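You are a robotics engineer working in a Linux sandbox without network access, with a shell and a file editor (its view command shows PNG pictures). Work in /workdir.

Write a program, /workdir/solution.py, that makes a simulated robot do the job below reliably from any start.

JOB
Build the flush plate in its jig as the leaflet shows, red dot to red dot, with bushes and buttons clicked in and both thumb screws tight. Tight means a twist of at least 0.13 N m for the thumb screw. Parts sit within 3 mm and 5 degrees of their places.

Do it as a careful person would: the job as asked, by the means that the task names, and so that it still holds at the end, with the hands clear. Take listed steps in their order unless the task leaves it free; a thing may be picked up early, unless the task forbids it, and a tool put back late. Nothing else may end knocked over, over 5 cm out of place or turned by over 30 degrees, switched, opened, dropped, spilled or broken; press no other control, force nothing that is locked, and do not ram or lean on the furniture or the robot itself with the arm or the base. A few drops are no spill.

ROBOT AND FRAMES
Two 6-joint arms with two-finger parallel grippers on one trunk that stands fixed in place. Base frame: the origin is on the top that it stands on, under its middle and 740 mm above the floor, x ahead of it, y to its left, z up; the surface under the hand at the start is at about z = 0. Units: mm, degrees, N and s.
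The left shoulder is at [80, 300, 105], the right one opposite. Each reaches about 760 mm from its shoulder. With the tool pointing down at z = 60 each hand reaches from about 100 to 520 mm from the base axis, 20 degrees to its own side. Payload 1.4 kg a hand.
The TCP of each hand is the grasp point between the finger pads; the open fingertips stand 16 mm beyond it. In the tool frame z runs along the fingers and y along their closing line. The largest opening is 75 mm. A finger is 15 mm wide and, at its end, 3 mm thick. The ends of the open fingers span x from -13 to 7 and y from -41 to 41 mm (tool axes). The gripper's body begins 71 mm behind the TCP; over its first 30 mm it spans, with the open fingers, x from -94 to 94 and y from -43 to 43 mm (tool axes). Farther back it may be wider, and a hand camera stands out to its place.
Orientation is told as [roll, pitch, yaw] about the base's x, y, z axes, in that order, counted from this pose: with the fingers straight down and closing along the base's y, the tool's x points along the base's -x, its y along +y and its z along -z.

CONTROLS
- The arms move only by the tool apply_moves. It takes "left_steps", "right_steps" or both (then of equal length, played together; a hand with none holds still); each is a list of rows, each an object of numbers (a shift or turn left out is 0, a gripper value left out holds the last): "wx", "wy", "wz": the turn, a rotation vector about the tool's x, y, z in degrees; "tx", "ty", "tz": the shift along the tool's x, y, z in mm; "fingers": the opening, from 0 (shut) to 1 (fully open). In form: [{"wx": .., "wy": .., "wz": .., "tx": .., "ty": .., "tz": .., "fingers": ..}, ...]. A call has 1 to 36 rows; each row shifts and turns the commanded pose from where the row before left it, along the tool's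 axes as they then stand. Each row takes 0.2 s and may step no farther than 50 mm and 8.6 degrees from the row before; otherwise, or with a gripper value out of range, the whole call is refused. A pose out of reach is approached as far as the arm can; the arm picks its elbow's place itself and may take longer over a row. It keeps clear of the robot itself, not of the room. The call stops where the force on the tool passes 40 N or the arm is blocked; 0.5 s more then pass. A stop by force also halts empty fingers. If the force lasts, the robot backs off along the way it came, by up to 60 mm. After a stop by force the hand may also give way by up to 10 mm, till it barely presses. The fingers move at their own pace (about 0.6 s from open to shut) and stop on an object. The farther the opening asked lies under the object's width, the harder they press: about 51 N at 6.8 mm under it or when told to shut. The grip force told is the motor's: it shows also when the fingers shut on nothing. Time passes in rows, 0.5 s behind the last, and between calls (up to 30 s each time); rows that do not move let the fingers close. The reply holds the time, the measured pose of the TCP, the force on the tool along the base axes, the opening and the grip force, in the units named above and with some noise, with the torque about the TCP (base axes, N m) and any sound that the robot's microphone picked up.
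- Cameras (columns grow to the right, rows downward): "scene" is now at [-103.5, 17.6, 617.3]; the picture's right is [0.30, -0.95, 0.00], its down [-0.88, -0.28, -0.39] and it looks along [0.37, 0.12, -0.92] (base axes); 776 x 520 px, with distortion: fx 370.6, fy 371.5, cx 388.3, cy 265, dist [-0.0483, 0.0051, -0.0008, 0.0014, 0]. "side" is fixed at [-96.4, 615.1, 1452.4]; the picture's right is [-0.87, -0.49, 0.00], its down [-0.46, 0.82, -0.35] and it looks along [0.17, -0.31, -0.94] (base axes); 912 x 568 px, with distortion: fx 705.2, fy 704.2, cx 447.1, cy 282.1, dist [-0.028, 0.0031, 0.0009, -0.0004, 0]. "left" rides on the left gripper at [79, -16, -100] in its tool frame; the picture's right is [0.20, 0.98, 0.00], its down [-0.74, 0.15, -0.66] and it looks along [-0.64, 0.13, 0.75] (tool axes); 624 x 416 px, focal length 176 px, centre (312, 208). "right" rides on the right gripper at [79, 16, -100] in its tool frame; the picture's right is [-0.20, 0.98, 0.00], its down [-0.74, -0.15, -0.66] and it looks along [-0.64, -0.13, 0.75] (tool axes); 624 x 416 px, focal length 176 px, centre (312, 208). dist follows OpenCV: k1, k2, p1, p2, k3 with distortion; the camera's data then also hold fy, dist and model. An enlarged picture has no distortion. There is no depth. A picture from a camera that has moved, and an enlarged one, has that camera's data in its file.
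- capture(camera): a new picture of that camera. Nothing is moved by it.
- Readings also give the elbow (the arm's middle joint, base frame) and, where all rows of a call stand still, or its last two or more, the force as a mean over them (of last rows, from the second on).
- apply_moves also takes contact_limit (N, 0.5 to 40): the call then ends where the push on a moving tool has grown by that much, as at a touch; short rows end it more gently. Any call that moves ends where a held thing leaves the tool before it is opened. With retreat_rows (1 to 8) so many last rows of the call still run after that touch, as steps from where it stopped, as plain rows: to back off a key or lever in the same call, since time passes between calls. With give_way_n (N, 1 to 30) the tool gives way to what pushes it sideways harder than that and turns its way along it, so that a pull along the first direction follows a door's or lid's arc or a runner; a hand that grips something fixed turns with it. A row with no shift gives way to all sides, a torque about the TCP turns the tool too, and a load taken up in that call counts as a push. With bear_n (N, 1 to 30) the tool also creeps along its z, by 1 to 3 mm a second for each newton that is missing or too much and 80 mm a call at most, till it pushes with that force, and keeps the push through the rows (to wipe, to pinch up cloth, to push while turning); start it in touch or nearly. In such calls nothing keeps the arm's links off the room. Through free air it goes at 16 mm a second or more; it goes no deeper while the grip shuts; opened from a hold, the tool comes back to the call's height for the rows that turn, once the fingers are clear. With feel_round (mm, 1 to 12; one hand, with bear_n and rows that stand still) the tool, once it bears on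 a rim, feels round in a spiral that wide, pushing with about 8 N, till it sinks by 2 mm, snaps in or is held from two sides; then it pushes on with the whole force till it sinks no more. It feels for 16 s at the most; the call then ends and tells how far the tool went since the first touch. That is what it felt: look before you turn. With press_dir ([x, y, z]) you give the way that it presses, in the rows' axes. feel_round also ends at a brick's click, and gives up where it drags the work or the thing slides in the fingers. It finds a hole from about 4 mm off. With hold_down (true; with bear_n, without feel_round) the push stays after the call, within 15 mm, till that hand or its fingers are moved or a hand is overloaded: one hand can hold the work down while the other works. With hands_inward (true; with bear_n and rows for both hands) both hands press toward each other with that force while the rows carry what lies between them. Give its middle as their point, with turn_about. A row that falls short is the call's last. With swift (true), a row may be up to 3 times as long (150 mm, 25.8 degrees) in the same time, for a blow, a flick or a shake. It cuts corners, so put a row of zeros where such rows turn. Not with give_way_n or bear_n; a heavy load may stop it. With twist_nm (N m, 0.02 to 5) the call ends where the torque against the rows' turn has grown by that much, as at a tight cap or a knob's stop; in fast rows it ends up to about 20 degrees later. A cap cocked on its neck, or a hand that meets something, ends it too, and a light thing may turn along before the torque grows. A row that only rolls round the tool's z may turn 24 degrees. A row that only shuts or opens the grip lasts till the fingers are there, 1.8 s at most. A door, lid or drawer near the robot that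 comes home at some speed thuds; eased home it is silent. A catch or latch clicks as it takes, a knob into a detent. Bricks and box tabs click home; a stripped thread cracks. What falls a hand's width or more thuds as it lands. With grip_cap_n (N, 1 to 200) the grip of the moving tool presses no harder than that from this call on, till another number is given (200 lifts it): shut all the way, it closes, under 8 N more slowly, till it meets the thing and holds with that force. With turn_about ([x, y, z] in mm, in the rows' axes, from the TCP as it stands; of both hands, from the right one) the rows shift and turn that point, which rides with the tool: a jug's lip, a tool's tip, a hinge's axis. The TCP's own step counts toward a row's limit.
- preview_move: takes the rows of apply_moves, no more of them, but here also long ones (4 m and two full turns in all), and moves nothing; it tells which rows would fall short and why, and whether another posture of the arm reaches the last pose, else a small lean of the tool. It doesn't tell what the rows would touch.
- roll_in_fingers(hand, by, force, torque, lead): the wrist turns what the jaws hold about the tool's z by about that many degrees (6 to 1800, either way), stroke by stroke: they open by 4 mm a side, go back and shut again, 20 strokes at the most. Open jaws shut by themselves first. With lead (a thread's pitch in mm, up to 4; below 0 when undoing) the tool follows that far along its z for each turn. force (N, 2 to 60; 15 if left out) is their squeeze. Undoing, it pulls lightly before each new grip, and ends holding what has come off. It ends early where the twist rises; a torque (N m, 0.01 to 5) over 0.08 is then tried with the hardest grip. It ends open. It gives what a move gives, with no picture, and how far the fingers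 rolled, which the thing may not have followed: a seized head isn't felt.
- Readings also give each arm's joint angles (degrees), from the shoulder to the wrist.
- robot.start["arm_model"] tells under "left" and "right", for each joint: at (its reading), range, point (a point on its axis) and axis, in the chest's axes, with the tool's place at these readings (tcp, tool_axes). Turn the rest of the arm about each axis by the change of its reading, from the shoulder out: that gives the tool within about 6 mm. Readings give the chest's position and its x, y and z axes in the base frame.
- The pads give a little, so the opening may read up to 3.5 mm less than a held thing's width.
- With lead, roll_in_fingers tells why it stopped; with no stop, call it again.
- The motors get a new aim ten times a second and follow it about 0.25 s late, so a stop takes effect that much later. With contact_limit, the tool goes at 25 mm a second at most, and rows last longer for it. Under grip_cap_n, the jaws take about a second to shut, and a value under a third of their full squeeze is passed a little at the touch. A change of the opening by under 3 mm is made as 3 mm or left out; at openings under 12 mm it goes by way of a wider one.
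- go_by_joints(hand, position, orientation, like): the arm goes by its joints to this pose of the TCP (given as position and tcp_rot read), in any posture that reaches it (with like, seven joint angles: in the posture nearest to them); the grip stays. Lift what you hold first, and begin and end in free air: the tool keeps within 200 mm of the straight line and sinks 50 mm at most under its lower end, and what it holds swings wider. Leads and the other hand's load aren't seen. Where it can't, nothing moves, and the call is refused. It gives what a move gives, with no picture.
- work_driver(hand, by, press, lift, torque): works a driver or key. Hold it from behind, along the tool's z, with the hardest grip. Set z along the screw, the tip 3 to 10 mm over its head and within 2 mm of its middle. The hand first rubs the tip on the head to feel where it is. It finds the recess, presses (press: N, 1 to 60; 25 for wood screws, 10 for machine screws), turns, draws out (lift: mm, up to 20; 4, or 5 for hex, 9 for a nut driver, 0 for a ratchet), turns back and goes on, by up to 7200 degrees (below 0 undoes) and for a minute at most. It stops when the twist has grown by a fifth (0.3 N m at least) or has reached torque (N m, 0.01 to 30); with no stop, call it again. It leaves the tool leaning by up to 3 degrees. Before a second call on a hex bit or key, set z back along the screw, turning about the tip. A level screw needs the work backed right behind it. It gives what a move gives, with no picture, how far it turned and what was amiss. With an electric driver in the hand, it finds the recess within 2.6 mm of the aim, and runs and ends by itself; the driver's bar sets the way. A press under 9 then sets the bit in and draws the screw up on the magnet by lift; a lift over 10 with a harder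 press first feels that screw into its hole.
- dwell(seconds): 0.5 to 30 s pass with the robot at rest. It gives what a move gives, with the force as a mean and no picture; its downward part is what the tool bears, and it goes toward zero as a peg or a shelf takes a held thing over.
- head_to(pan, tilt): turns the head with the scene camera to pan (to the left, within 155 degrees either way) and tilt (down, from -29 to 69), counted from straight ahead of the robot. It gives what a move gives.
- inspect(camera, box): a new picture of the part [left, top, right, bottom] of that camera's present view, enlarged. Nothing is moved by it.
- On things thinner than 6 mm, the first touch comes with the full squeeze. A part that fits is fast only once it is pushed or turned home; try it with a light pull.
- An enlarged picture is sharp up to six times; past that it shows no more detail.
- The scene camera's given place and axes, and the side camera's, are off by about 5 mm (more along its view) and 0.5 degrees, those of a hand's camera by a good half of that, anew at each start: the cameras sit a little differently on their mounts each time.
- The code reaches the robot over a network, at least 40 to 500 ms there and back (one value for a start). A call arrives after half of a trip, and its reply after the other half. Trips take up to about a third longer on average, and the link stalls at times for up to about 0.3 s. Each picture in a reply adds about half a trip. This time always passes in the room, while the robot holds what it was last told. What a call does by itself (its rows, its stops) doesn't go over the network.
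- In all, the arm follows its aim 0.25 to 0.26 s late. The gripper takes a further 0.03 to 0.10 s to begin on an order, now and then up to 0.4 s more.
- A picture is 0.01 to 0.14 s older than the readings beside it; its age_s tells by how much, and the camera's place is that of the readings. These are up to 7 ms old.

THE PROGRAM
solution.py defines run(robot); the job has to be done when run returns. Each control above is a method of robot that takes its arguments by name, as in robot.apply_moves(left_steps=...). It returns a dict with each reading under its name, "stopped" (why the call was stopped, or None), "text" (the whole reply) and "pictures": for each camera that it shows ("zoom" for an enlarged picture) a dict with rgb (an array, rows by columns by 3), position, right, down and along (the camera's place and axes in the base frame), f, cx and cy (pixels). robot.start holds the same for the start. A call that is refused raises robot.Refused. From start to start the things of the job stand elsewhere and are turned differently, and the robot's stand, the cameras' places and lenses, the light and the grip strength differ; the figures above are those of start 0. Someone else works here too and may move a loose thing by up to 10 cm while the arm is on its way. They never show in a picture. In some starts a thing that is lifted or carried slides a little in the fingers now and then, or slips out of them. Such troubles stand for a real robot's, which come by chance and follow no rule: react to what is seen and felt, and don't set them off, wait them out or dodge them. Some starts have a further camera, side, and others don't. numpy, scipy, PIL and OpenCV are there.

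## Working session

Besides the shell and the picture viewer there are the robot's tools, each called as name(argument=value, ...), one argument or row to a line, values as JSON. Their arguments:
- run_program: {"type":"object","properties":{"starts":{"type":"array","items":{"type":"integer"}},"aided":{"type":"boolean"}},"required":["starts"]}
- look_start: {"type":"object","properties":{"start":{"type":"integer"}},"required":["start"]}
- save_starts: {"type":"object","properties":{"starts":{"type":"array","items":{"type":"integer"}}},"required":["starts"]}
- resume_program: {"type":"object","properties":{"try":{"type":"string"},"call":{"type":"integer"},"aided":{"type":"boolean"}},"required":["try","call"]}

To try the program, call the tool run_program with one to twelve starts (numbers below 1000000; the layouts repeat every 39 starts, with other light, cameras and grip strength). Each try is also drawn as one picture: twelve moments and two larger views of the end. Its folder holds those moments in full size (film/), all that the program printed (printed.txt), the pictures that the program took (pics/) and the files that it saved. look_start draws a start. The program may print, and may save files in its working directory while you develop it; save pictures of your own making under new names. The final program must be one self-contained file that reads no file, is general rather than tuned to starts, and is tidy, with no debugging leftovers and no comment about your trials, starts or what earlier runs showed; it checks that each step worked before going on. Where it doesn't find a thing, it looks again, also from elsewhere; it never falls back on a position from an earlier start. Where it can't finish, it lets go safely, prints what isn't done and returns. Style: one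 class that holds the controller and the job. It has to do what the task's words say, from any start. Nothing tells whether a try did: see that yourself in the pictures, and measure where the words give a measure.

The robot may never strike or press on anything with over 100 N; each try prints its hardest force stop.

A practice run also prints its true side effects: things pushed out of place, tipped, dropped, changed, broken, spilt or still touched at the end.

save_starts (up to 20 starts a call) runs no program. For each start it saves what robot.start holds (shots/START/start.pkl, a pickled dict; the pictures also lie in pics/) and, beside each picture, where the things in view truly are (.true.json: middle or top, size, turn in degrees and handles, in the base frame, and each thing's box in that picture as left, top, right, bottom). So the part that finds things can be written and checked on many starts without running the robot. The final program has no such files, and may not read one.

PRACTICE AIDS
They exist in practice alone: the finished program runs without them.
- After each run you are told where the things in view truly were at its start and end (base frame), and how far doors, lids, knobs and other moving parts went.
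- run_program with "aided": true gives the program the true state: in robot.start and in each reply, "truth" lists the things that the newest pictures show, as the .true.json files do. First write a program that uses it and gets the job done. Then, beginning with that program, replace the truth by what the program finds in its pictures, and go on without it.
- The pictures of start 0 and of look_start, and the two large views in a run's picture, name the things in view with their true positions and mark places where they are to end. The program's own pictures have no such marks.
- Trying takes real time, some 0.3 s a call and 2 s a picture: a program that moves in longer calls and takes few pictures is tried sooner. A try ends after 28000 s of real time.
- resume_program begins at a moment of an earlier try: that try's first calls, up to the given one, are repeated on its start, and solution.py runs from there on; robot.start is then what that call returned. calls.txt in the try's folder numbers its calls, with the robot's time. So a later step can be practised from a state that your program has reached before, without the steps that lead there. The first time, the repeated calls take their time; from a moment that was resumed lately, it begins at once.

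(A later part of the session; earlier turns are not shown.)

```bash
cd /workdir; cat src/c_parts.py
```

```text
# The parts. In the frame's axes x runs from the large compartment, by the red dot, to the small one.

JIG_TOP, RACK_TOP, FLOOR, PLATE_TOP = 18.0, 30.0, 4.0, 28.0
PEGS = list(product((-14, 40), (-18, 18)))
RACK_PEGS = [(x, 24) for x in (-100, -60, -20, 20)]


def jig_model():
    solids = [box(-160, 160, -80, 80, 0, JIG_TOP)]
    stop = [(out, JIG_TOP + up) for out, up in ((0, 0), (0, 7), (4, 11), (12, 11), (12, 0))]
    for a, b in product((-1, 1), repeat=2):
        solids.append(np.array([(100 * a + d, b * (50.6 + out), z) for d in (-12, 12) for out, z in stop]))
        solids.append(np.array([(a * (130.6 + out), 30 * b + d, z) for d in (-9, 9) for out, z in stop]))
    return model_of(solids, [(62, 0, JIG_TOP, 9), (-62, 0, JIG_TOP, 9), (-60, -66, JIG_TOP, 5.4)])


def rack_model():
    holes = [(-100 + 40 * n, -24, RACK_TOP, 6.6 if n < 2 else 3.7) for n in range(6)]
    pegs = [lathe([(4.3, RACK_TOP), (4.3, RACK_TOP + 11), (2.2, RACK_TOP + 15)], x, y, 12) for x, y in RACK_PEGS]
    model = model_of([box(-125, 125, -48, 48, 0, RACK_TOP)] + pegs, holes, 3)
    model.edges = model.edges[model.edges[:, Z] <= RACK_TOP]
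    return model


def frame_model():
    solids = [box(-130, 130, -50, 50, 0, FLOOR), box(13.5, 20.5, -46, 46, 0, 22)]
    solids += [lathe([(4.3, 0), (4.3, 15), (2.2, 19)], x, y, 16) for x, y in PEGS]
    rings = [(-60, -34, FLOOR, 5)]
    for a in (-1, 1):
        solids += [box(-130, 130, 46 * a, 50 * a, 0, 22), box(126 * a, 130 * a, -46, 46, 0, 22),
                   box(94.6 * a, 98.6 * a, -26, 26, 0, 22), lathe([(8, 0), (8, 22)], 114 * a)]
        rings += [(62 * a, 0, FLOOR, 6.5), (114 * a, 0, 22, 3.2)]
        for b in (-1, 1):
            solids.append(box(78 * a, 92 * a, 7 * b, 12 * b, 0, 25))
            prong = ((3, 25), (3, 30), (5.7, 33), (7, 33), (7, 25))
            solids += [np.array([(85 * a + c * out, b * y, z) for y in (7, 12) for out, z in prong]) for c in (-1, 1)]
    return model_of(solids, rings, 3)


def plate_model():
    solids = [box(-135, -98, -30, 30, 8, 14), box(12, 22, -30, 30, 8, 14), box(98, 135, -30, 30, 8, 14)]
    for a in (-1, 1):
        solids += [box(-135, 135, 30 * a, 51 * a, 8, 14), box(-135, 135, 51 * a, 55 * a, 0, 14),
                   box(131 * a, 135 * a, -51, 51, 0, 14)]
    return model_of(solids, [(114, 0, 14, 3.7), (-114, 0, 14, 3.7)])


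def grasps_of(points, headings, width, tilts, depths, cost=0.0):
    """Tool poses in a part's frame that pinch it at a point, so far above the finger tips.

    The tool closes level, across the heading, and tilts about its closing line.
    """
    grasps = []
    for point, heading, tilt, depth, side in product(points, headings, tilts, depths, (0.5, 3.0)):
        T = shift(*point) @ about(Z, heading) @ DOWN @ about(Y, tilt) @ shift(-side, 0, depth - FINGER_TIP)
        grasps.append(SimpleNamespace(T=T, width=width, cost=cost + 0.2 * (max(depths) - depth) + 0.1 * side))
    return grasps


def kind_of(model, colour, rests, grasps=(), spins=1, entry=0, early=0, squeeze=30, support=0.45, merit=0.66,
            hangs=False, dot=None):
    """A kind of part.

    rests: the ways it can lie on a level surface; spins: its symmetry about z;
    entry: how far it goes straight down into its place; early: how far above
    its place it may be let go; squeeze: the grip in N; support: the share of
    its edges that a picture of it shows at least; hangs: whether it can stand
    with its shank in a hole; dot: where its red dot is.
    """
    rests = [shift(*-carry(T, [model.middle])[0, :2], -carry(T, model.corners)[:, Z].min()) @ T for T in rests]
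    return SimpleNamespace(model=model, colour=colour, rests=rests, spins=about(Z, np.arange(0, 360, 360 / spins)),
                           grasps=np.array([g.T for g in grasps]), widths=np.array([g.width for g in grasps]),
                           costs=np.array([g.cost for g in grasps]), entry=entry, early=early, squeeze=squeeze,
                           support=support, merit=merit, hangs=hangs, dot=dot)


def all_kinds():
    up, over, lying = np.eye(4), about(Y, 180), about(Y, 90)
    some, any_tilt = np.arange(-45, 46, 7.5), np.arange(-180, 180, 7.5)
    across, along = (0, 180), (90, 270)
    bush = model_of([lathe([(9, 0), (9, 10)]), lathe([(4.6, -8), (6, -5), (6, 0)])], [(0, 0, 8.5, 3.5)], 1.5)
    bush.hulls[0] = planes_of(lathe([(9, 0), (9, 8.5)]))
    rod = model_of([lathe([(7, 0), (7, 9)]), lathe([(1.4, -26), (3, -23), (3, 0)], sides=16)], step=1.5)
    screw = model_of([lathe([(11, 0), (11, 12)]), lathe([(1.4, -18), (3, -16), (3, 0)], sides=16)], step=1.5)
    spring = model_of([lathe([(7, 0), (7, 31)])], [(0, 0, 31, 5.5)], 1.5)
    pins = carry(about(X, 90), lathe([(2.3, -12), (2.3, 12)], sides=16))
    rocker = model_of([box(-33.2, 4.8, -6, 6, -4.5, 4.5), pins], step=1.5)
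    kinds = {
        "jig": kind_of(jig_model(), "wood", [up], dot=(-60, -66, JIG_TOP)),
        "rack": kind_of(rack_model(), "wood", [up]),
        "frame": kind_of(frame_model(), "grey", [up],
                         grasps_of([(17, 0, 16)], along, 7, some, (7,))
                         + grasps_of([(-3, -48, 16), (-3, 48, 16)], across, 4, some, (6,), 3),
                         entry=12, squeeze=60, dot=(-60, -34, FLOOR)),
        "plate": kind_of(plate_model(), "grey", [up],
                         grasps_of([(17, 0, 11)], along, 10, some, (6,))
                         + grasps_of(product((-35, 0, 17), (-42.5, 42.5), (9,)), across, 25, some, (5,), 3),
                         entry=14, squeeze=60),
        "bush": kind_of(bush, "grey", [up, over, lying], grasps_of([(0, 0, 5.5)], (0,), 18, any_tilt, (3.5, 5)),
                        spins=24, entry=8, squeeze=60, hangs=True),
        "rocker": kind_of(rocker, "orange", [up],
                          grasps_of([(-21, 0, 0.5), (-26, 0, 0.5)], across, 12, some, (2, 3.5))
                          + grasps_of([(-14.2, 0, 0.5)], along, 38, some, (2, 3.5), 2), entry=8, merit=0.55),
        "spring": kind_of(spring, "grey", [up, lying], grasps_of([(0, 0, 26)], (0,), 14, any_tilt, (3.5, 5)),
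                          spins=24, entry=15, early=5, squeeze=20, support=0.35),
        "screw": kind_of(screw, "grey", [lying, over], grasps_of([(0, 0, 6)], (0,), 22, any_tilt, (3.5, 5.5)),
                         spins=24, entry=7, support=0.35, merit=0.44, hangs=True),
    }
    for colour in ("blue", "green"):
        kinds[colour + " rod"] = kind_of(
            rod, colour, [about(Y, 80), over], grasps_of([(0, 0, 4.5)], (0,), 14, any_tilt, (2.5, 3.5, 5)),
            spins=24, entry=26, early=12, merit=0.55, hangs=True)
    for size, half in (("large", 54.5), ("small", 37.5)):
        kinds[size + " button"] = kind_of(
            model_of([box(-half, half, -29.5, 29.5, 0, 16)], step=3), "grey", [up],
            grasps_of([(0, 0, 13)], (0,), 59, some, (3, 4.5)), spins=2, entry=8, squeeze=40)
    return kinds


def rests_of(kind, step, hanging=False):
    """The poses in which a part can stand at the origin, turned in steps of so many degrees."""
    poses = []
    for rest in kind.rests + ([np.eye(4)] if hanging else []):
        period = 360 / len(kind.spins) if abs(rest[Z, Z]) > 0.9 else 360
        poses += list(about(Z, np.arange(0, period if period > 90 else 1, step)) @ rest)
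    return poses


def resting(kind, sideways=50.0, turn=30.0):
    """The doubt of a part's pose on a level surface."""
    tilt = np.degrees(0.4 / kind.model.radius)
    return sideways, sideways, 0.3, tilt, tilt, turn


KINDS = all_kinds()
# Kinds that look alike from afar are told apart together, the big ones first.
LOOKALIKES = (("jig", "rack"), ("frame", "plate", "large button", "small button"), ("bush", "screw", "spring"),
              ("rocker",), ("blue rod",), ("green rod",))
# The leaflet's steps: a part and its place in the frame (the frame's own is in the jig).
STEPS = ([("frame", shift(z=JIG_TOP))]
         + [("bush", shift(x, 0, FLOOR)) for x in (-62, 62)]
         + [("blue rod", shift(-62, 0, FLOOR + 10)), ("green rod", shift(62, 0, FLOOR + 10))]
         + [("rocker", about(Z, turn) @ shift(85, 0, 27.5)) for turn in (180, 0)]
         + [("spring", shift(x, y, FLOOR)) for x, y in PEGS]
         + [("plate", shift(z=PLATE_TOP - 14))]
         + [("screw", shift(x, 0, 38)) for x in (-114, 114)]
         + [("large button", shift(-43, 0, 24)), ("small button", shift(60, 0, 24))])

# The maps of the room, seen from above.
CELL = 5
ROOM_X, ROOM_Y = np.arange(-500, 1100, CELL), np.arange(-1300, 1300, CELL)
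CORNER = np.array([ROOM_X[0], ROOM_Y[0]])


def read_map(grid, points, cell=1):
    """The values of a map of the room under the points."""
    at = np.rint((points[..., :2] - CORNER) / cell).astype(int)
    return grid[np.clip(at[..., Y], 0, grid.shape[0] - 1), np.clip(at[..., X], 0, grid.shape[1] - 1)]


def disc(diameter):
    return cv2.getStructuringElement(cv2.MORPH_ELLIPSE, (diameter // CELL | 1,) * 2)


SLACK = (0.3, 0.3, 0.35, 0.5, 0.5, 0.5)
PICTURE_NOISE = (0.12, 0.12, 0.12, 0.05, 0.05, 0.05)
IN_HAND = (0.7, 0.3, 0.7, 1.2, 1.5, 1.2)
SLIDE = (0.3, 0.3, 0.3, 0.5, 0.5, 0.5)
DETOUR = 2.5
FOLDED = np.array([0, -35, 120, 70, 0, 0], float)
```

```bash
cd /workdir; cat src/d_vision.py
```

```text
# Pictures

# Typical logarithms of red over green and of blue over green.
COLOURS = dict(table=(-0.3, -0.13), grey=(-0.01, -0.03), wood=(0.17, -0.38), orange=(0.68, -0.78),
               red=(1.1, 0.0), blue=(-0.55, 0.45), green=(-0.72, -0.52))


def chroma_of(rgb):
    level = np.log(cv2.GaussianBlur(rgb.astype(np.float32), (0, 0), 0.8) + 8)
    return level[..., ::2] - level[..., 1:2]


def colour_cast(rgb):
    """How a camera tints its pictures, judged by the table."""
    off = (chroma_of(rgb) - COLOURS["table"]).reshape(-1, 2)
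    cast = np.zeros(2)
    for _ in range(3):
        near = off[norm(off - cast, axis=1) < 0.13]
        cast = np.median(near, axis=0) if len(near) > 2000 else cast
    return cast


def view_of(picture, camera, cast):
    """A picture with its lens, its given pose, its tones for edges and its colour classes."""
    u, _, vt = np.linalg.svd(np.c_[picture["right"], picture["down"], picture["along"]])
    rgb = picture["rgb"]
    mix = np.array([(0.3, 0.45, 0.25), (1.2, -1.2, 0), (0.5, 0.5, -1)], np.float32)
    hues = (np.array(list(COLOURS.values())) + cast).astype(np.float32)
    return SimpleNamespace(
        camera=camera, given=pose(picture["position"], u @ vt), size=np.array(rgb.shape[1::-1]),
        focus=np.array([picture["f"], picture.get("fy", picture["f"])]),
        centre=np.array([picture["cx"], picture["cy"]]) - 0.5, radial=picture.get("dist", (0, 0))[:2],
        tone=cv2.GaussianBlur(rgb.astype(np.float32), (0, 0), 0.6) @ mix.T,
        classes=(chroma_of(rgb) @ hues.T - (hues * hues).sum(1) / 2).argmax(2))


def coloured(view, colour):
    return view.classes == list(COLOURS).index(colour)


def project(view, points):
    """Pixel coordinates of points in the base frame."""
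    local = (points - view.eye[:3, 3]) @ view.eye[:3, :3]
    ray = np.clip(local[..., :2] / np.maximum(local[..., 2:], 1e-3), -20, 20)
    square = np.minimum((ray * ray).sum(-1, keepdims=True), 4)
    return view.centre + view.focus * ray * (1 + view.radial[0] * square + view.radial[1] * square ** 2)


def sample(image, pixels):
    pixels = pixels.astype(np.float32)
    return cv2.remap(np.asarray(image, np.float32), pixels[..., 0], pixels[..., 1], cv2.INTER_LINEAR)


def fill(image, points, value, margin=0):
    """Paints the convex hull of points (in pixels), widened by the margin."""
    outline = cv2.convexHull(np.round(points * 16).astype(np.int32))
    cv2.fillConvexPoly(image, outline, value, cv2.LINE_8, 4)
    if margin:
        cv2.polylines(image, [outline], True, value, round(2 * margin), cv2.LINE_8, 4)


def level_grid(xs, ys, z):
    return np.stack(np.broadcast_arrays(xs[None], ys[:, None], z), -1).astype(float)


def visible_edges(view, model, T, blockers):
    edges = model.edges
    eye = (inv(T) @ view.eye)[:3, 3]
    one, other = (((eye - edges[:, :3]) * edges[:, n:n + 3]).sum(1) > 0 for n in (6, 9))
    pixels = project(view, carry(T, edges[:, :3]))
    inside = ((pixels > 5) & (pixels < view.size - 6)).all(1)
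    edges = edges[((one != other) | (one & (edges[:, 12] > 0))) & inside]
    edges = edges[~hidden(edges[:, :3], eye, model.hulls)]
    return edges[~hidden(carry(T, edges[:, :3]), view.eye[:3, 3], blockers)]


def edge_slopes(view, edges, T):
    """Each edge's pixel, its normal there, and how far a twist of the model moves it."""
    points = carry(T, edges[:, :3])
    pixels = project(view, points)
    along = project(view, points + 0.1 * edges[:, 3:6] @ T[:3, :3].T) - pixels
    across = along[:, ::-1] * (1, -1) / (norm(along, axis=1)[:, None] + 1e-9)
    slope = 100 * ((project(view, points + 0.01 * T[:3, :3].T[:, None]) - pixels) * across).sum(2).T
    return pixels, across, np.c_[slope, np.radians(np.cross(edges[:, :3], slope))]


def edge_peaks(view, pixels, across, span):
    """The strength (0 to 1) and exact offset of the picture's edges along each normal."""
    line = pixels[:, None] + np.arange(-span - 2, span + 3)[:, None] * across[:, None]
    line = np.clip(line, 1.5, view.size - 2.5)
    strips = [sample(view.tone, line + n * across[:, None, ::-1] * (1, -1)) for n in (-1.5, 0, 1.5)]
    tone = sum(strips) / 3
    aslant = norm(strips[2] - strips[0], axis=2)[:, 1:-1] / 3
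    step = np.maximum(norm(tone[:, 2:] - tone[:, :-2], axis=2) / 2 - 0.7 * aslant, 0)
    before, here, after = step[:, :-2], step[:, 1:-1], step[:, 2:]
    peak = (here > before) & (here >= after)
    offset = np.where(peak, (before - after) / np.minimum(2 * (before + after) - 4 * here, -1e-9), 0)
    contrast = (here / (tone[:, 2:-2, 0] + 12)) ** 2
    return peak * contrast / (contrast + 0.025 ** 2), np.arange(-span, span + 1) + offset


def search_edges(view, edges, T, basis, reach):
    """Tries random twists, ever finer, for the one that puts most edges on the picture's."""
    random = np.random.default_rng(0)
    edges = edges[random.permutation(len(edges))[:400]]
    pixels, across, slopes = edge_slopes(view, edges, T)
    slopes = slopes @ basis.T
    bounds = np.eye(6) + (basis / reach) @ (basis / reach).T
    scatter = cholesky(inv(bounds))
    spread = np.sqrt(((slopes @ scatter) ** 2).sum(1).mean())
    span, blur = int(np.clip(3.5 * spread, 6, 110)), max(1.0, spread / 4)
    strength = edge_peaks(view, pixels, across, span)[0]
    weight = edges[:, 13] / edges[:, 13].sum()
    tries = np.vstack([np.zeros(6), random.normal(size=(1500, 6)) @ scatter.T])
    while True:
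        soft = np.minimum(gaussian_filter1d(strength, blur, mode="constant") * blur * 2.5, 1)
        at = np.clip(np.rint(tries @ slopes.T).astype(int) + span, 0, 2 * span)
        score = soft[np.arange(len(edges)), at] @ weight - 0.004 * (tries @ bounds * tries).sum(1)
        best = tries[np.argsort(-score)[:12]]
        if blur <= 1:
            return best[0]
        scatter = cholesky(inv(slopes.T @ slopes * 6 / len(slopes) / blur ** 2 + 4 * bounds))
        tries = np.vstack([best, np.repeat(best, 50, 0) + random.normal(size=(600, 6)) @ scatter.T])
        blur = max(1.0, blur * 0.75)


def fit_edges(view, model, start, doubt, blockers, reach):
    """Fits a model to a picture, from a pose whose twist has the covariance doubt.

    The twist found (x) and its covariance are in units of the rows of basis;
    support is the share of the visible edges that the picture bears out.
    """
    basis = cholesky(doubt).T
    fit = SimpleNamespace(T=start, basis=basis, x=np.zeros(6), covariance=np.eye(6), support=0.0, seen=0.0)
    edges = visible_edges(view, model, start, blockers)
    if len(edges) < 12:
        return fit
    swivel = min(np.degrees(reach / model.radius), 12)
    x = search_edges(view, edges, start, basis, np.repeat([reach, swivel], 3))
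    edges = visible_edges(view, model, start @ from_twist(x @ basis), blockers)
    if len(edges) < 12:
        return fit
    for width in (3.0, 2.0, 1.4, 1.0):
        pixels, across, slopes = edge_slopes(view, edges, start @ from_twist(x @ basis))
        slopes = slopes @ basis.T
        strength, offsets = edge_peaks(view, pixels, across, 7)
        change = np.zeros(6)
        for _ in range(4):
            likely = strength * np.exp(-0.5 * ((offsets - (slopes @ change)[:, None]) / width) ** 2)
            miss = offsets[np.arange(len(edges)), likely.argmax(1)]
            weight = likely.max(1) * edges[:, 13]
            gain = slopes.T * weight * min(1, 60 / len(edges)) / (0.6 * width) ** 2
            information = gain @ slopes + np.eye(6)
            change = np.linalg.solve(information, gain @ miss - x)
        x = x + change
    fit.T, fit.x, fit.covariance = start @ from_twist(x @ basis), x, inv(information)
    fit.support = weight.sum() / edges[:, 13].sum()
    fit.seen = edges[:, 13].sum() / visible_edges(view, model, fit.T, ())[:, 13].sum()
    return fit


def match_outline(view, evidence, model, rests, around, reach):
    """Slides the model's outline over the evidence (+1 for, -1 against), seen from above.

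    Each rest is a pose at the origin; the best few are given, shifted to where
    they fit, with their scores (1 at most).
    """
    cell = max(0.7, model.radius / 36)
    half, slide = int(1.7 * model.radius / cell) + 6, int(reach / cell) + 1
    steps = np.arange(-half - slide, half + slide + 1) * cell
    patch = sample(evidence, project(view, level_grid(around[0] + steps, around[1] + steps, around[2])))
    ray = view.eye[:3, 3] - around
    rim = cv2.getStructuringElement(cv2.MORPH_ELLIPSE, (9, 9))
    found = []
    for rest in rests:
        inside = np.zeros((2 * half + 1,) * 2, np.uint8)
        for solid in model.solids:
            corners = carry(rest, solid)
            fill(inside, (corners[:, :2] - np.outer(corners[:, 2] - around[2], ray[:2] / ray[2])) / cell + half, 1)
        outside = cv2.dilate(inside, rim) - inside
        template = (inside / inside.sum() - outside / outside.sum()) / 2
        _, score, _, at = cv2.minMaxLoc(cv2.matchTemplate(patch, template.astype(np.float32), cv2.TM_CCORR))
        found.append((score, shift(*(around[:2] + (np.array(at) - slide) * cell)) @ rest))
    found.sort(key=lambda entry: -entry[0])
    attitudes = {round(T[Z, Z]): (score, T) for score, T in found[:2:-1]}
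    return [(score, T) for score, T in found[:3] + list(attitudes.values()) if score > max(0.2, found[0][0] - 0.15)]
```

```bash
cd /workdir; cat src/e_class.py
```

```text
class Setback(Exception):
    """A step went wrong, and has to be looked at and tried again."""


class Builder:
    """The controller and the job."""

    def __init__(self, robot):
        self.robot, self.reply = robot, robot.start
        names = ["jig", "rack"] + [name for name, _ in STEPS]
        self.things = [SimpleNamespace(name=name, kind=KINDS[name], T=None, hand=None, built=False, block=n,
                                       failures=0)
                       for n, name in enumerate(names)]
        self.jig, self.rack, self.frame = self.things[:3]
        # The filter has six numbers for each thing, for each camera's mount, for each arm's
        # lasting joint offsets and for the slack in its joints.
        doubts = {thing.block: (0,) * 6 for thing in self.things}
        doubts["guess"] = (0,) * 6
        doubts["mount", "scene"] = (4, 4, 6, 0.5, 0.5, 0.5)
        for hand in HANDS:
            doubts["mount", hand] = (2.5, 2.5, 2.5, 0.25, 0.25, 0.25)
            doubts["offset", hand] = (1.8, 1.5, 1.5, 2.2, 2.2, 3.0)
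            doubts["slack", hand] = SLACK
        self.blocks = {key: slice(6 * n, 6 * n + 6) for n, key in enumerate(doubts)}
        self.P = np.diag(np.concatenate(list(doubts.values())) ** 2)
        self.offset = {hand: np.zeros(6) for hand in HANDS}
        self.slack = {hand: np.zeros(6) for hand in HANDS}
        self.lead = {hand: np.zeros(6) for hand in HANDS}
        self.mount = {camera: np.eye(4) for camera in (*HANDS, "scene")}
        self.casts = {camera: colour_cast(robot.start["pictures"][camera]["rgb"]) for camera in self.mount}
        self.lenses = {camera: view_of(robot.start["pictures"][camera], camera, self.casts[camera])
                       for camera in self.mount}
        self.brackets = {hand: inv(self.reading(hand)) @ self.lenses[hand].given for hand in HANDS}
        self.last_seen_at = {hand: self.joints(hand) for hand in HANDS}
        self.rest = dict(self.last_seen_at)
        self.calibrated = set()
        self.bodies = {hand: body_points(hand) for hand in HANDS}
        self.green = np.zeros((len(ROOM_Y), len(ROOM_X)), bool)
        self.not_green = self.green.copy()
        self.searched = np.zeros(self.green.shape, np.float32)
        self.table = self.room = self.heights = None
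        self.random = np.random.default_rng(1)

    # Where the robot and the things are

    def reading(self, hand):
        roll, pitch, yaw = self.reply[hand + "_tcp_rot"]
        return shift(*self.reply[hand + "_position"]) @ about(Z, yaw) @ about(Y, pitch) @ about(X, roll) @ DOWN

    def error(self, hand):
        return self.offset[hand] + self.slack[hand]

    def joints(self, hand):
        return joints_for(hand, self.reading(hand)) + self.error(hand)

    def tool(self, hand):
        return frames_of(hand, self.joints(hand))[6]

    def opening(self, hand):
        return self.reply[hand + "_grip_width"]

    def where(self, thing):
        return self.tool(thing.hand) @ thing.T if thing.hand else thing.T

    def middle(self, thing):
        return carry(self.where(thing), [thing.kind.model.middle])[0]

    def known(self):
        return [thing for thing in self.things if thing.T is not None]

    def missing(self, name):
        return [thing for thing in self.things if thing.name == name and thing.T is None]

    def held(self, hand):
        return next((thing for thing in self.things if thing.hand == hand), None)

    def eye(self, view):
        if view.camera == "scene":
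            return view.given @ self.mount["scene"]
        return self.tool(view.camera) @ self.brackets[view.camera] @ self.mount[view.camera]

    def assume(self, thing, T, doubt, hand=None, base=None):
        """Starts a thing's estimate afresh, in the frame of the hand that holds it or the base that bears it."""
        thing.T, thing.hand = base.T @ T if base else T, hand
        block, back = self.blocks[thing.block], np.kron(np.eye(2), T[:3, :3].T)
        tie = np.zeros((6, len(self.P)))
        if base:
            tie[:, self.blocks[base.block]] = adjoint(inv(T))
        self.P[block] = tie @ self.P
        self.P[:, block] = self.P @ tie.T
        self.P[block, block] += back @ np.diag(np.square(doubt)) @ back.T

    def loosen(self, thing, doubt):
        block = self.blocks[thing.block]
        self.P[block, block] += np.diag(np.square(doubt))

    # Looking

    def look(self, camera, centre=None, radius=0.0):
        """Takes a picture: the whole view, or a ball about the centre enlarged."""
        if centre is None:
            picture = self.robot.capture(camera=camera)["pictures"][camera]
        else:
            lens = self.lenses[camera]
            lens.eye = self.eye(lens)
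            pixels = np.clip(project(lens, capsule(centre, centre, radius)), 0, lens.size)
            share = np.clip((np.ptp(pixels, axis=0) / lens.size).max(), 1 / 6, 1)
            corner = np.clip((pixels.min(0) + pixels.max(0) - share * lens.size) / 2, 0, (1 - share) * lens.size)
            part = np.r_[corner, corner + share * lens.size].round().tolist()
            picture = self.robot.inspect(camera=camera, box=part)["pictures"]["zoom"]
        view = view_of(picture, camera, self.casts[camera])
        if centre is None:
            self.lenses[camera] = view
        if camera in HANDS:
            self.forget_slack(camera)
        view.eye = self.eye(view)
        return view

    def forget_slack(self, hand):
        """The farther an arm has moved since its last picture, the less is known of its slack."""
        joints, block = self.joints(hand), self.blocks["slack", hand]
        kept = 0.97 * np.exp(-np.abs(joints - self.last_seen_at[hand]).max() / 25)
        self.last_seen_at[hand] = joints
        self.slack[hand] = kept * self.slack[hand]
        self.P[block] *= kept
        self.P[:, block] *= kept
        self.P[block, block] += (1 - kept ** 2) * np.diag(np.square(SLACK))

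    def robot_solids(self, camera):
        solids = [capsule(MAST[0], 0.8 * MAST[1], 36), lathe([(56, 0), (56, 35)], sides=12)]
        for hand in HANDS:
            arm, fingers = arm_solids(hand, self.joints(hand)), fingers_of(self.opening(hand))
            if hand != camera:
                fingers = [np.vstack([capsule(p, p, 10) for p in np.vstack(fingers[n::2])]) for n in (0, 1)]
            solids += [carry(self.tool(hand), solid) for solid in fingers]
            solids += arm[:3] if hand == camera else arm
        return solids

    def blockers(self, view, thing, T):
        """The hulls that may hide a part of the thing, if it is at T."""
        centre, reach = carry(T, [thing.kind.model.middle])[0], thing.kind.model.radius

        def in_line(corners):
            middle = corners.mean(0)
            return from_segment(middle, view.eye[:3, 3], centre) < reach + norm(corners - middle, axis=1).max()

        hulls = [planes_of(solid) - (0, 0, 0, 0.8) for solid in self.robot_solids(view.camera) if in_line(solid)]
        for other in self.known():
            if other is not thing:
                place, model = self.where(other), other.kind.model
                hulls += [hull @ inv(place) + (0, 0, 0, 0.4) for solid, hull in zip(model.solids, model.hulls)
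                          if in_line(carry(place, solid))]
        return hulls

    def covered(self, view, above, skip=None):
        """The pixels that show the robot, or a known thing that stands higher than above."""
        solids = self.robot_solids(view.camera)
        for thing in self.known():
            if thing is not skip:
                solids += [s for s in (carry(self.where(thing), s) for s in thing.kind.model.solids)
                           if s[:, Z].max() > above]
        mask = np.zeros(view.size[::-1], np.uint8)
        for solid in solids:
            if ((solid - view.eye[:3, 3]) @ view.eye[:3, Z]).max() > 0:
                fill(mask, project(view, solid), 1, 2)
        return mask > 0

    def match(self, view, thing, reach=5.0):
        """Fits a thing to a picture within what the filter allows, and changes nothing."""
        view.eye, T = self.eye(view), self.where(thing)
        H, back = np.zeros((6, len(self.P))), inv(T)
        H[:, self.blocks[thing.block]] = np.eye(6)
        H[:, self.blocks["mount", view.camera]] = -adjoint(back @ view.eye)
        if view.camera in HANDS and thing.hand != view.camera:
            frames = frames_of(view.camera, self.joints(view.camera))
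            swings = [adjoint(back @ frame)[:, 3 + axis] for frame, (_, axis, _) in zip(frames, JOINTS)]
            H[:, self.blocks["offset", view.camera]] = H[:, self.blocks["slack", view.camera]] = -np.array(swings).T
        noise = np.square(PICTURE_NOISE) * (norm(T[:3, 3] - view.eye[:3, 3]) / 150) ** np.repeat((2, 0), 3)
        fit = fit_edges(view, thing.kind.model, T, H @ self.P @ H.T + np.diag(noise),
                        self.blockers(view, thing, T), reach)
        fit.gain = self.P @ H.T @ inv(fit.basis)
        return fit

    def learn(self, fit):
        change = fit.gain @ fit.x
        self.P = self.P - fit.gain @ (np.eye(6) - fit.covariance) @ fit.gain.T
        for thing in self.known():
            thing.T = thing.T @ from_twist(change[self.blocks[thing.block]])
        for camera in self.mount:
            self.mount[camera] = self.mount[camera] @ from_twist(change[self.blocks["mount", camera]])
        for hand in HANDS:
            self.offset[hand] = self.offset[hand] + change[self.blocks["offset", hand]]
            self.slack[hand] = self.slack[hand] + change[self.blocks["slack", hand]]

    def observe(self, view, thing, reach=5.0):
        """Updates the filter if the picture shows the thing about where it should be."""
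        fit = self.match(view, thing, reach)
        if fit.support < thing.kind.support - 0.12 * (thing.built or bool(thing.hand)) or fit.x @ fit.x > 60:
            return False
        self.learn(fit)
        return True

    def take_bearings(self, hand, reach=5.0):
        view = self.look(hand)
        marks = [thing for thing in self.known() if thing.name in ("jig", "rack") or thing.built]
        view.marks = [self.observe(view, thing, reach) for thing in marks
                      if thing.kind.model.radius > 100 and norm(self.middle(thing) - view.eye[:3, 3]) < 600]
        return view

    def calibrate(self, hand):
        """Finds the camera's place from the fingers, and the joints' offsets from the jig and the rack."""
        marks = [thing for thing in (self.jig, self.rack) if thing.T is not None]
        if not marks:
            raise Setback("neither the jig nor the rack has been found")
        mark = min(marks, key=lambda thing: norm(self.middle(thing) - BASE[hand]))
        seen = 0
        for roll in (0, 65, -65, 30, -30, 90, -90):
            self.travel(hand, self.viewpoint(hand, self.middle(mark), roll), FULL_OPENING)
            if roll == 0:
                self.sight_fingers(hand)
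            seen += any(self.take_bearings(hand, 20).marks)
            if seen == 3:
                self.calibrated.add(hand)
                return
        raise Setback(f"the {hand} camera does not find the jig")

    def sight_fingers(self, hand):
        model = model_of(fingers_of(self.opening(hand))[:6], step=1.5)
        model.edges = model.edges[(np.abs(model.edges[:, 5]) > 0.05) | (model.edges[:, Z] > 10)]
        view, T = self.look(hand, self.tool(hand)[:3, 3], 42), self.tool(hand)
        H = np.zeros((6, len(self.P)))
        H[:, self.blocks["mount", hand]] = -adjoint(inv(T) @ view.eye)
        fit = fit_edges(view, model, T, H @ self.P @ H.T + np.diag(np.square(PICTURE_NOISE)), (), 5)
        fit.gain = self.P @ H.T @ inv(fit.basis)
        if fit.support > 0.55:
            self.learn(fit)

    # Finding things

    def chart(self, view):
        """Maps the table, and the distance from walls and from tall things such as the leaflet."""
        pixels = project(view, level_grid(ROOM_X, ROOM_Y, 0))
        in_view = sample(~self.covered(view, 0), pixels) > 0.99
        green = sample(coloured(view, "table"), pixels) > 0.5
        self.green |= in_view & green
        self.not_green |= in_view & ~green
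        patches = cv2.morphologyEx(np.uint8(self.green), cv2.MORPH_OPEN, disc(20))
        _, labels, stats, _ = cv2.connectedComponentsWithStats(patches)
        corners = cv2.boxPoints(cv2.minAreaRect(cv2.findNonZero(patches * (stats[labels, 4] > 600))))
        self.table, free = np.zeros((2, *patches.shape), np.uint8)
        fill(self.table, corners, 1)
        for a, b in zip(corners, np.roll(corners, 1, 0)):
            outward = (a + b) / 2 - corners.mean(0)
            if outward[X] < -0.3 * norm(outward):
                fill(free, np.vstack([corners, corners + 2 * outward]), 1)
        solid = np.uint8(self.not_green & (patches == 0))
        for thing in self.known():
            fill(solid, (carry(self.where(thing), thing.kind.model.corners)[:, :2] - CORNER) / CELL, 0, 4)
        tall = cv2.morphologyEx(solid, cv2.MORPH_OPEN, disc(190))
        for _ in range(6):
            tall = cv2.dilate(tall, disc(20)) & solid
        free = (free | self.table) & ~(tall & cv2.erode(self.table, disc(70)))
        self.room = CELL * cv2.distanceTransform(free, cv2.DIST_L2, 5)

    def hints(self, view, names):
        """Places on the table where something of these kinds' colour and size shows, likeliest first."""
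        size, colour = min(KINDS[name].model.radius for name in names), KINDS[names[0]].colour
        cell = 2 if size < 30 else CELL
        grid = level_grid(np.arange(ROOM_X[0], ROOM_X[-1], cell), np.arange(ROOM_Y[0], ROOM_Y[-1], cell), 8)
        explained = np.uint8(self.covered(view, np.inf))
        for thing in self.known():
            solids = thing.kind.model.solids if thing.kind.colour == colour else []
            if colour == "grey" and thing is self.jig:
                solids = [lathe([(7, JIG_TOP)], x) for x in (-148.5, 148.5)] + thing.kind.model.solids[1:]
            for solid in solids:
                fill(explained, project(view, carry(self.where(thing), solid)), 1, 3)
        seen = sample(coloured(view, colour) & (explained == 0), project(view, grid))
        if size < 30:
            _, labels, stats, _ = cv2.connectedComponentsWithStats(np.uint8(seen > 0.5))
            large = np.uint8((stats[labels, 2:4].max(-1) * cell > 75) & (labels > 0))
            seen[cv2.dilate(large, np.ones((5, 5))) > 0] = 0
        blob = cv2.GaussianBlur(seen, (0, 0), 0.3 * size / cell)
        tops = blob == cv2.dilate(blob, np.ones((int(1.5 * size / cell) | 1,) * 2))
        tops &= (blob > (0.2 if size < 30 else 0.4)) & self.in_range(view, grid)
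        tops &= (read_map(cv2.erode(self.table, disc(30)), grid, CELL) > 0) & (read_map(self.room, grid, CELL) > 15)
        return list(grid[tops][np.argsort(-blob[tops])])

    @staticmethod
    def in_range(view, points):
        """Which points a camera sees steeply enough."""
        return norm(points[..., :2] - view.eye[:2, 3], axis=-1) < 1.8 * view.eye[Z, 3]

    def supports(self, view, hint):
        """The points, one for each surface, that a part seen at the hint could stand on."""
        self.map_heights()
        ray = view.eye[:3, 3] - hint
        found = []
        for level in (0, JIG_TOP, JIG_TOP + FLOOR, RACK_TOP, JIG_TOP + PLATE_TOP):
            point = hint + ray * (level + 8 - hint[Z]) / ray[Z]
            if (np.abs(read_map(self.heights[1], capsule(point, point, 9)) - level) < 2).any():
                found.append(point)
        return found or [hint]

    def recognise(self, view, hint, names):
        """The name and pose of whatever fits the picture best at the hint, if anything fits."""
        best, found = 0.0, (None, None)
        for point, name in product(self.supports(view, hint), names):
            kind, level = KINDS[name], point[Z] - 8
            if level > 0 and kind.model.radius > 100:
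                continue
            evidence = np.where(self.covered(view, level + 3), 0, 2 * coloured(view, kind.colour) - 1)
            rests = shift(z=level) @ rests_of(kind, 6 if kind.model.radius > 100 else 10, kind.hangs and level > 0)
            for score, T in match_outline(view, evidence, kind.model, rests, point, 0.8 * kind.model.radius + 8):
                guess = SimpleNamespace(kind=kind, block="guess")
                self.assume(guess, T, resting(kind))
                fit = self.match(view, guess, 2 + kind.model.radius / 25)
                merit = (fit.support + score) / 2 * min(1, fit.seen + 0.5) - 0.35 * self.lacks_dot(view, kind, fit.T)
                if merit - kind.merit > best:
                    best, found = merit - kind.merit, (name, T @ from_twist((fit.gain @ fit.x)[self.blocks["guess"]]))
        return found

    @staticmethod
    def lacks_dot(view, kind, T):
        """From 0, if the kind has no red dot or it shows where it should, to 1."""
        if kind.dot is None:
            return 0.0
        tones = sample(view.tone, project(view, carry(T, lathe([(2, kind.dot[Z])], *kind.dot[:2], 8)))[None])[0]
        return np.clip((0.85 - (tones[:, 1] / (tones[:, 0] + 12)).max()) / 0.3, 0, 1)

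    def search(self, view, groups=LOOKALIKES):
        """Looks closely at whatever in a wide view could be a missing thing."""
        for names in groups:
            size, tried = max(KINDS[name].model.radius for name in names), []
            while any(map(self.missing, names)) and len(tried) < 8:
                view.eye = self.eye(view)
                hints = [hint for hint in self.hints(view, names) if all(norm(hint - old) > 15 for old in tried)]
                if not hints:
                    break
                tried.append(hints[0])
                close = self.look(view.camera, hints[0], 1.5 * size + 10) if size < 100 else view
                name, T = self.recognise(close, hints[0], names)
                if self.missing(name):
                    thing = self.missing(name)[0]
                    self.assume(thing, T, resting(thing.kind))
                    if size >= 100:
                        close = self.look(view.camera, self.middle(thing), thing.kind.model.radius + 10)
                    if not self.observe(close, thing):
                        thing.T = None
                    elif thing is self.rack:
                        for spring, (x, y) in zip(self.missing("spring"), RACK_PEGS):
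                            self.assume(spring, shift(x, y, RACK_TOP), resting(spring.kind, 1, 0.1), base=thing)
        grid = level_grid(ROOM_X, ROOM_Y, 0)
        self.searched += sample(~self.covered(view, 0), project(view, grid)) * self.in_range(view, grid)

    def scan(self, groups=LOOKALIKES):
        """Searches with the head's camera."""
        for pan in (0, 50, -50):
            self.reply = self.robot.head_to(pan=pan, tilt=58)
            view = self.look("scene")
            self.chart(view)
            for mark in (self.jig, self.rack):
                if mark.T is not None:
                    self.observe(view, mark)
            self.search(view, groups)

    def explore(self):
        """Searches with a hand's camera where the table has been searched least."""
        self.map_heights()
        grid = level_grid(ROOM_X, ROOM_Y, 0)
        distances = np.array([norm(grid[..., :2] - BASE[hand][:2], axis=-1) for hand in HANDS])
        bare = (read_map(self.heights[10], grid) == 0) & (self.table > 0) & (self.room > 40) & (distances.min(0) < 700)
        spot = cv2.GaussianBlur(bare * np.exp(-2 * self.searched), (0, 0), 50 / CELL).argmax()
        hand, point = HANDS[distances.reshape(2, -1)[:, spot].argmin()], grid.reshape(-1, 3)[spot]
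        self.searched[norm(grid - point, axis=-1) < 60] += 1
        self.make_ready(hand)
        self.travel(hand, self.viewpoint(hand, point), FULL_OPENING)
        self.search(self.take_bearings(hand))
```

```bash
cd /workdir; cat src/f_move.py
```

```text
    # Planning

    def map_heights(self, skip=None):
        """Height maps of the robot's feet and the things at rest, widened by several margins."""
        solids = [lathe([(50, 0), (50, 30)], sides=12)]
        solids += [solid for hand in HANDS for solid in arm_solids(hand, FOLDED)[:2]]
        solids += [carry(thing.T, solid) for thing in self.known() if not thing.hand and thing is not skip
                   for solid in thing.kind.model.solids]
        self.heights = {margin: np.zeros(np.multiply(self.green.shape, CELL), np.uint8) for margin in (1, 3, 10, 20)}
        for solid in sorted(solids, key=lambda solid: solid[:, Z].max()):
            for margin, grid in self.heights.items():
                fill(grid, solid[:, :2] - CORNER, max(0, round(solid[:, Z].max())), margin)

    def headroom(self, points, margin):
        return (points[..., Z] - read_map(self.heights[margin], points)).min(-1)

    def hand_points(self, hand, opening):
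        """Points that cover the hand and what it holds, in the tool's frame."""
        thing = self.held(hand)
        load = [carry(thing.T, thing.kind.model.edges[::7, :3])] if thing else []
        return np.vstack([finger_points(opening)[::2], self.bodies[hand], *load])

    def clearance(self, hand, frames, other_joints):
        """How far an arm keeps from the robot itself, from the other arm and from tall things."""
        centres, radii = balls_of(hand, frames)
        others, sizes = balls_of(OTHER[hand], frames_of(OTHER[hand], other_joints))
        apart = (norm(centres[..., None, :] - others, axis=-1) - sizes).min(-1) - 20
        beside = np.minimum(apart, read_map(self.room, centres, CELL) - 8) - radii
        return np.minimum(beside.min(-1), own_clearance(hand, frames, centres, radii))

    def spare(self, hand, joints):
        """How many degrees a posture keeps from the joints' ends."""
        read = joints - self.offset[hand]
        return np.nan_to_num(np.minimum(read - LIMITS[:, 0], LIMITS[:, 1] - read).min(-1), nan=-99)

    def rate(self, hand, poses, opening, rise):
        """A cost for each tool pose; infinite where it cannot be reached, or left by rising straight."""
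        cost = np.full(len(poses), np.inf)
        joints = joints_for(hand, np.stack([poses, shift(z=rise) @ poses]))
        spare = self.spare(hand, joints).min(0)
        live = np.flatnonzero(spare > 2)
        if len(live) == 0:
            return cost
        clear = self.clearance(hand, frames_of(hand, joints[0, live]), self.rest[OTHER[hand]])
        fingers, body = carry(poses[live], finger_points(opening)), carry(poses[live], self.bodies[hand])
        tight, easy, over = self.headroom(fingers, 1), self.headroom(fingers, 3), self.headroom(body, 10)
        tilt, lean = 1 + poses[live, Z, Z], np.abs(poses[live, Z, Y])
        total = (3 * np.exp((2 - spare[live]) / 4) + 3 * np.exp(-np.maximum(clear, -10) / 8) + 2 * tilt + 8 * lean
                 + np.exp(1 - np.maximum(tight, 0)) + 1.5 * (easy < 1) + np.exp((5 - np.maximum(over, 0)) / 8))
        cost[live] = np.where((clear > -5) & (tight > 0.8) & (over > 5), total, np.inf)
        return cost

    def rate_grasps(self, hand, kind, T, rise, gap, wanted=True):
        """The cost of each of a kind's grasps, by spin, for a part at T."""
        poses = T @ kind.spins[:, None] @ kind.grasps
        cost = np.full(poses.shape[:2], np.inf)
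        level = (poses[..., Z, Z] < -0.5) & (np.abs(poses[..., Z, Y]) < 0.3) & wanted
        for width in np.unique(kind.widths):
            some = level & (kind.widths == width)
            cost[some] = self.rate(hand, poses[some], width + 2 * gap, rise)
        return cost

    def rise_for(self, thing):
        """How far a thing has to go straight up to be free of its surroundings."""
        points = carry(thing.T, thing.kind.model.corners)
        self.map_heights(thing)
        return max(6.0, 3 - self.headroom(points, 1))

    def resting_places(self, thing, hands):
        """Free places on the table, in every attitude, that are handy for these arms."""
        spots = level_grid(ROOM_X[::6], ROOM_Y[::6], 0).reshape(-1, 3)
        handy = sum(((norm(spots - BASE[hand] * (1, 1, 0), axis=1) - 300) / 120) ** 2 for hand in hands) / len(hands)
        handy += norm(spots - thing.T[:3, 3], axis=1) / 800 + 0.2 * self.random.random(len(spots))
        inside = cv2.erode(self.table, disc(50)) & (self.room > 50)
        spots = spots[np.argsort(handy)[:400]]
        places = []
        for rest in rests_of(thing.kind, 30):
            corners = carry(rest, thing.kind.model.corners)
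            points = np.vstack([corners[::3], carry(rest, thing.kind.model.edges[::4, :3])]) + spots[:, None]
            margin = 10 if thing.kind.model.radius > 100 else 20
            free = (read_map(self.heights[margin], points) == 0) & (read_map(inside, points, CELL) > 0)
            chosen = []
            for spot in spots[free.all(1)]:
                if len(chosen) < 3 and all(norm(spot - other) > 90 for other in chosen):
                    chosen.append(spot)
            places += [(n, shift(*spot) @ rest) for n, spot in enumerate(chosen)]
        return [place for _, place in sorted(places, key=lambda entry: entry[0])]

    def plan(self, thing, goal):
        """The hand and grasp to take a thing with, and a place to put it on the way if one grasp will not do."""
        kind, rise = thing.kind, self.rise_for(thing)
        puts = {hand: np.min([0.08 * early + self.rate_grasps(hand, kind, shift(z=early) @ goal,
                                                              kind.entry + 4 - early, 3).min(0)
                              for early in {0, kind.early / 2, kind.early}], 0) for hand in HANDS}
        self.map_heights()
        picks = {}
        for hand in HANDS:
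            cost = self.rate_grasps(hand, kind, thing.T, rise, 4) + kind.costs
            poses = thing.T @ kind.spins[:, None] @ kind.grasps
            cost += np.nan_to_num(np.abs(joints_for(hand, poses) - self.joints(hand)).max(-1)) / 300
            picks[hand] = cost + thing.failures * self.random.random(cost.shape)

        def leg(hand, arrival, stop, rest):
            cost = picks[hand] + arrival
            spin, grasp = np.unravel_index(cost.argmin(), cost.shape)
            return SimpleNamespace(cost=cost.min() + rest, hand=hand, grasp=kind.spins[spin] @ kind.grasps[grasp],
                                   width=kind.widths[grasp], rise=rise, stop=stop)

        best = min((leg(hand, puts[hand], None, 0) for hand in HANDS), key=lambda plan: plan.cost)
        self.map_heights(thing)
        for first, second in product(HANDS, repeat=2):
            least = picks[first].min() + (puts[second] + kind.costs).min() + DETOUR + 1
            places = self.resting_places(thing, {first, second}) if least < best.cost else []
            for place in places:
                if least + 1 > best.cost:
                    break
                arrival = self.rate_grasps(first, kind, place, 6, 4, np.isfinite(picks[first].min(0))).min(0)
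                if (picks[first] + arrival).min() < np.inf:
                    again = self.rate_grasps(second, kind, place, 6, 4, np.isfinite(puts[second])).min(0)
                    rest = (again + kind.costs + puts[second]).min() + DETOUR
                    best = min(best, leg(first, arrival, place, rest), key=lambda plan: plan.cost)
        if best.cost == np.inf:
            raise Setback(f"no grasp takes the {thing.name} to its place")
        return best

    def stair(self, hand, T, low, high):
        """Postures that rise over a tool pose: straight if the arm can, else leaning outward."""
        heights = np.linspace(low, high, int(abs(high - low) / 6) + 2)[:, None]
        swing = np.degrees(np.arctan2(*(T[:2, 3] - BASE[hand][:2])[::-1]))
        leans = about(Z, swing) @ about(Y, -np.arange(0, 50, 1.0)) @ about(Z, -swing)
        joints = joints_for(hand, shift(*T[:2, 3], T[Z, 3] + heights) @ leans @ shift(*-T[:3, 3]) @ T)
        spare = np.minimum(self.spare(hand, joints), 1.5)
        if spare.max(1).min() < -6:
            raise Setback("the arm cannot get there")
        return list(joints[np.arange(len(joints)), spare.argmax(1)])

    def safe_height(self, hand, T, least):
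        """How far over a tool pose the hand can travel."""
        self.map_heights()
        opening = self.opening(hand) if self.held(hand) else FULL_OPENING
        return min(max(least, 14 - self.headroom(carry(T, self.hand_points(hand, opening)), 20)), 110)

    def viewpoint(self, hand, point, roll=0.0):
        """A clear posture from which the hand's camera has a good view of the point."""
        swing = np.degrees(np.arctan2(*(point - BASE[hand])[1::-1]))
        joints = np.array([(swing + aside, lean, bend, pitch + 180 - lean - bend, 0, roll) for aside, lean, bend, pitch
                           in product(range(-45, 46, 15), range(-45, 61, 15), range(40, 151, 10), range(-50, 11, 10))])
        joints = joints[self.spare(hand, joints) > 4]
        frames = frames_of(hand, joints)
        eyes = frames[6] @ self.brackets[hand]
        ray = point - eyes[:, :3, 3]
        distance = norm(ray, axis=1)
        ahead = (ray * eyes[:, :3, Z]).sum(1) / distance + 0.4 * (ray * eyes[:, :3, Y]).sum(1) / -distance
        cost = np.abs(distance - 240) / 200 + ray[:, Z] / distance - 2 * ahead
        cost[(frames[6][:, Z, 3] < 115) | (self.clearance(hand, frames, self.joints(OTHER[hand])) < 15)] = np.inf
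        if cost.min() == np.inf:
            raise Setback(f"the {hand} arm finds no place to look from")
        return joints[cost.argmin()]

    # Moving

    def follow(self, hand, waypoints, opening=None, pace=1.0, **options):
        """Moves through the postures; returns why it was stopped, if it was.

        The command leads each joint by its friction, in the way that it moves.
        """
        corners = np.array([self.joints(hand), *waypoints]) - self.error(hand)
        path = np.vstack([np.linspace(a, b, int(np.abs(b - a).max()) + 2) for a, b in zip(corners, corners[1:])])
        poses = frames_of(hand, path)[6]
        steps = inv(poses[:-1]) @ poses[1:]
        turns = np.degrees(Rotation.from_matrix(steps[:, :3, :3]).magnitude())
        along = np.r_[0, np.cumsum(np.maximum(norm(steps[:, :3, 3], axis=1) / 42, turns / 7.8))] / pace
        count = int(along[-1]) + (3 if along[-1] > 1 else 1)
        speed = np.minimum(np.minimum(np.arange(count), np.arange(count)[::-1]) * 0.34 + 0.33, 1)
        marks = np.r_[0, np.cumsum(speed)] / speed.sum() * along[-1]
        path = np.stack([np.interp(marks, along, column) for column in path.T], 1)
        leads = [self.lead[hand]]
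        for step in np.diff(path, axis=0):
            leads.append(np.clip(leads[-1] + 8 * step, -DRAG, DRAG))
        poses = frames_of(hand, path + leads - leads[0])[6]
        stopped = self.send(hand, [to_twist(step) for step in inv(poses[:-1]) @ poses[1:]], opening, **options)
        self.lead[hand] = 0 * DRAG if stopped else path[-1] + leads[-1] - joints_for(hand, self.reading(hand))
        return stopped

    def send(self, hand, twists, opening=None, **options):
        rows = []
        for twist in twists:
            parts = int(max(norm(twist[:3]) / 49.5, norm(twist[3:]) / 8.55)) + 1
            rows += [dict(zip(("tx", "ty", "tz", "wx", "wy", "wz"), (twist / parts).tolist())) for _ in range(parts)]
        if opening is not None:
            rows[0]["fingers"] = float(min(opening / FULL_OPENING, 1))
        for first in range(0, len(rows), 36):
            self.reply = self.robot.apply_moves(**{hand + "_steps": rows[first:first + 36]}, **options)
            if self.reply["stopped"]:
                break
        return self.reply["stopped"]

    def grip(self, hand, opening, **options):
        self.send(hand, [np.zeros(6)], opening, **options)

    def move(self, hand, waypoints, opening=None, pace=1.0):
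        """Moves through free air, and makes sure that the hand has arrived."""
        stopped = self.follow(hand, waypoints, opening, pace)
        self.lead[hand] = np.clip(self.lead[hand], -DRAG, DRAG)
        miss = norm(self.tool(hand)[:3, 3] - frames_of(hand, waypoints[-1])[6][:3, 3])
        if stopped or miss > 20:
            raise Setback(stopped or f"the {hand} arm falls short")

    def settle(self, hand, T, within=1.0):
        """Nudges the tool against the joints' friction until it stands at T."""
        for _ in range(3):
            miss = to_twist(inv(self.tool(hand)) @ T)
            if norm(miss[:3]) < within and norm(miss[3:]) < within:
                return
            self.move(hand, self.stair(hand, T, 0, 0)[:1])

    def shortfall(self, hand, corners, points):
        """By how much a path through these postures comes too near to anything."""
        path = np.vstack([np.linspace(a, b, int(np.abs(b - a).max() / 3) + 2) for a, b in zip(corners, corners[1:])])
        frames = frames_of(hand, path)
        gaps = np.stack([self.clearance(hand, frames, self.joints(OTHER[hand])),
                         self.headroom(carry(frames[6], points), 20) - 4])
        gone = np.r_[0, np.cumsum(np.abs(np.diff(path, axis=0)).max(1))]
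        wanted = np.minimum(gaps[:, :1] + 0.3 * gone, gaps[:, -1:] + 0.3 * (gone[-1] - gone))
        return (np.minimum(wanted - 4, 8) - gaps).max()

    def travel(self, hand, goal, opening=None):
        """Goes from one posture in free air to another, by a detour if need be."""
        self.map_heights()
        start = self.joints(hand)
        points = self.hand_points(hand, opening or self.opening(hand))
        routes = [[start, goal]]
        for n in range(80):
            shares = np.sort(self.random.random(1 + n % 2))
            vias = [start + share * (goal - start) for share in shares]
            for via in vias:
                pull = min(1, 0.2 + n / 30) * self.random.random()
                raised = self.random.uniform((-45, 60, 50, -20), (20, 125, 84, 20))
                via[1:5] += pull * (raised - via[1:5])
                via[[0, 5]] = np.clip(via[[0, 5]] + self.random.normal(size=2) * (n / 6, n / 2), -112, 112)
            routes.append([start, *vias, goal])
        best, least = None, np.inf
        for route in routes:
            shortfall = self.shortfall(hand, route, points)
            if shortfall < least:
                best, least = route, shortfall
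            if least <= 0:
                break
        if least > 12:
            raise Setback(f"the {hand} arm finds no clear path")
        self.move(hand, best[1:], opening)

    def withdraw(self, hand, least=45.0):
        """Rises to where the hand can travel."""
        T = self.tool(hand)
        self.move(hand, self.stair(hand, T, 0, self.safe_height(hand, T, least)), pace=0.6)

    def folded(self, hand, outward):
        """The clear folded posture that points nearest to so many degrees outward."""
        joints = FOLDED + np.outer(SIDE[hand] * np.arange(-70, 101, 5), np.eye(6)[0])
        clear = self.clearance(hand, frames_of(hand, joints), FOLDED)
        return joints[np.argmin(np.abs(SIDE[hand] * joints[:, 0] - outward) + 5 * np.maximum(25 - clear, 0))]

    def park(self, hand):
        if np.abs(self.joints(hand) - self.rest[hand]).max() > 8:
            self.travel(hand, self.rest[hand])
```

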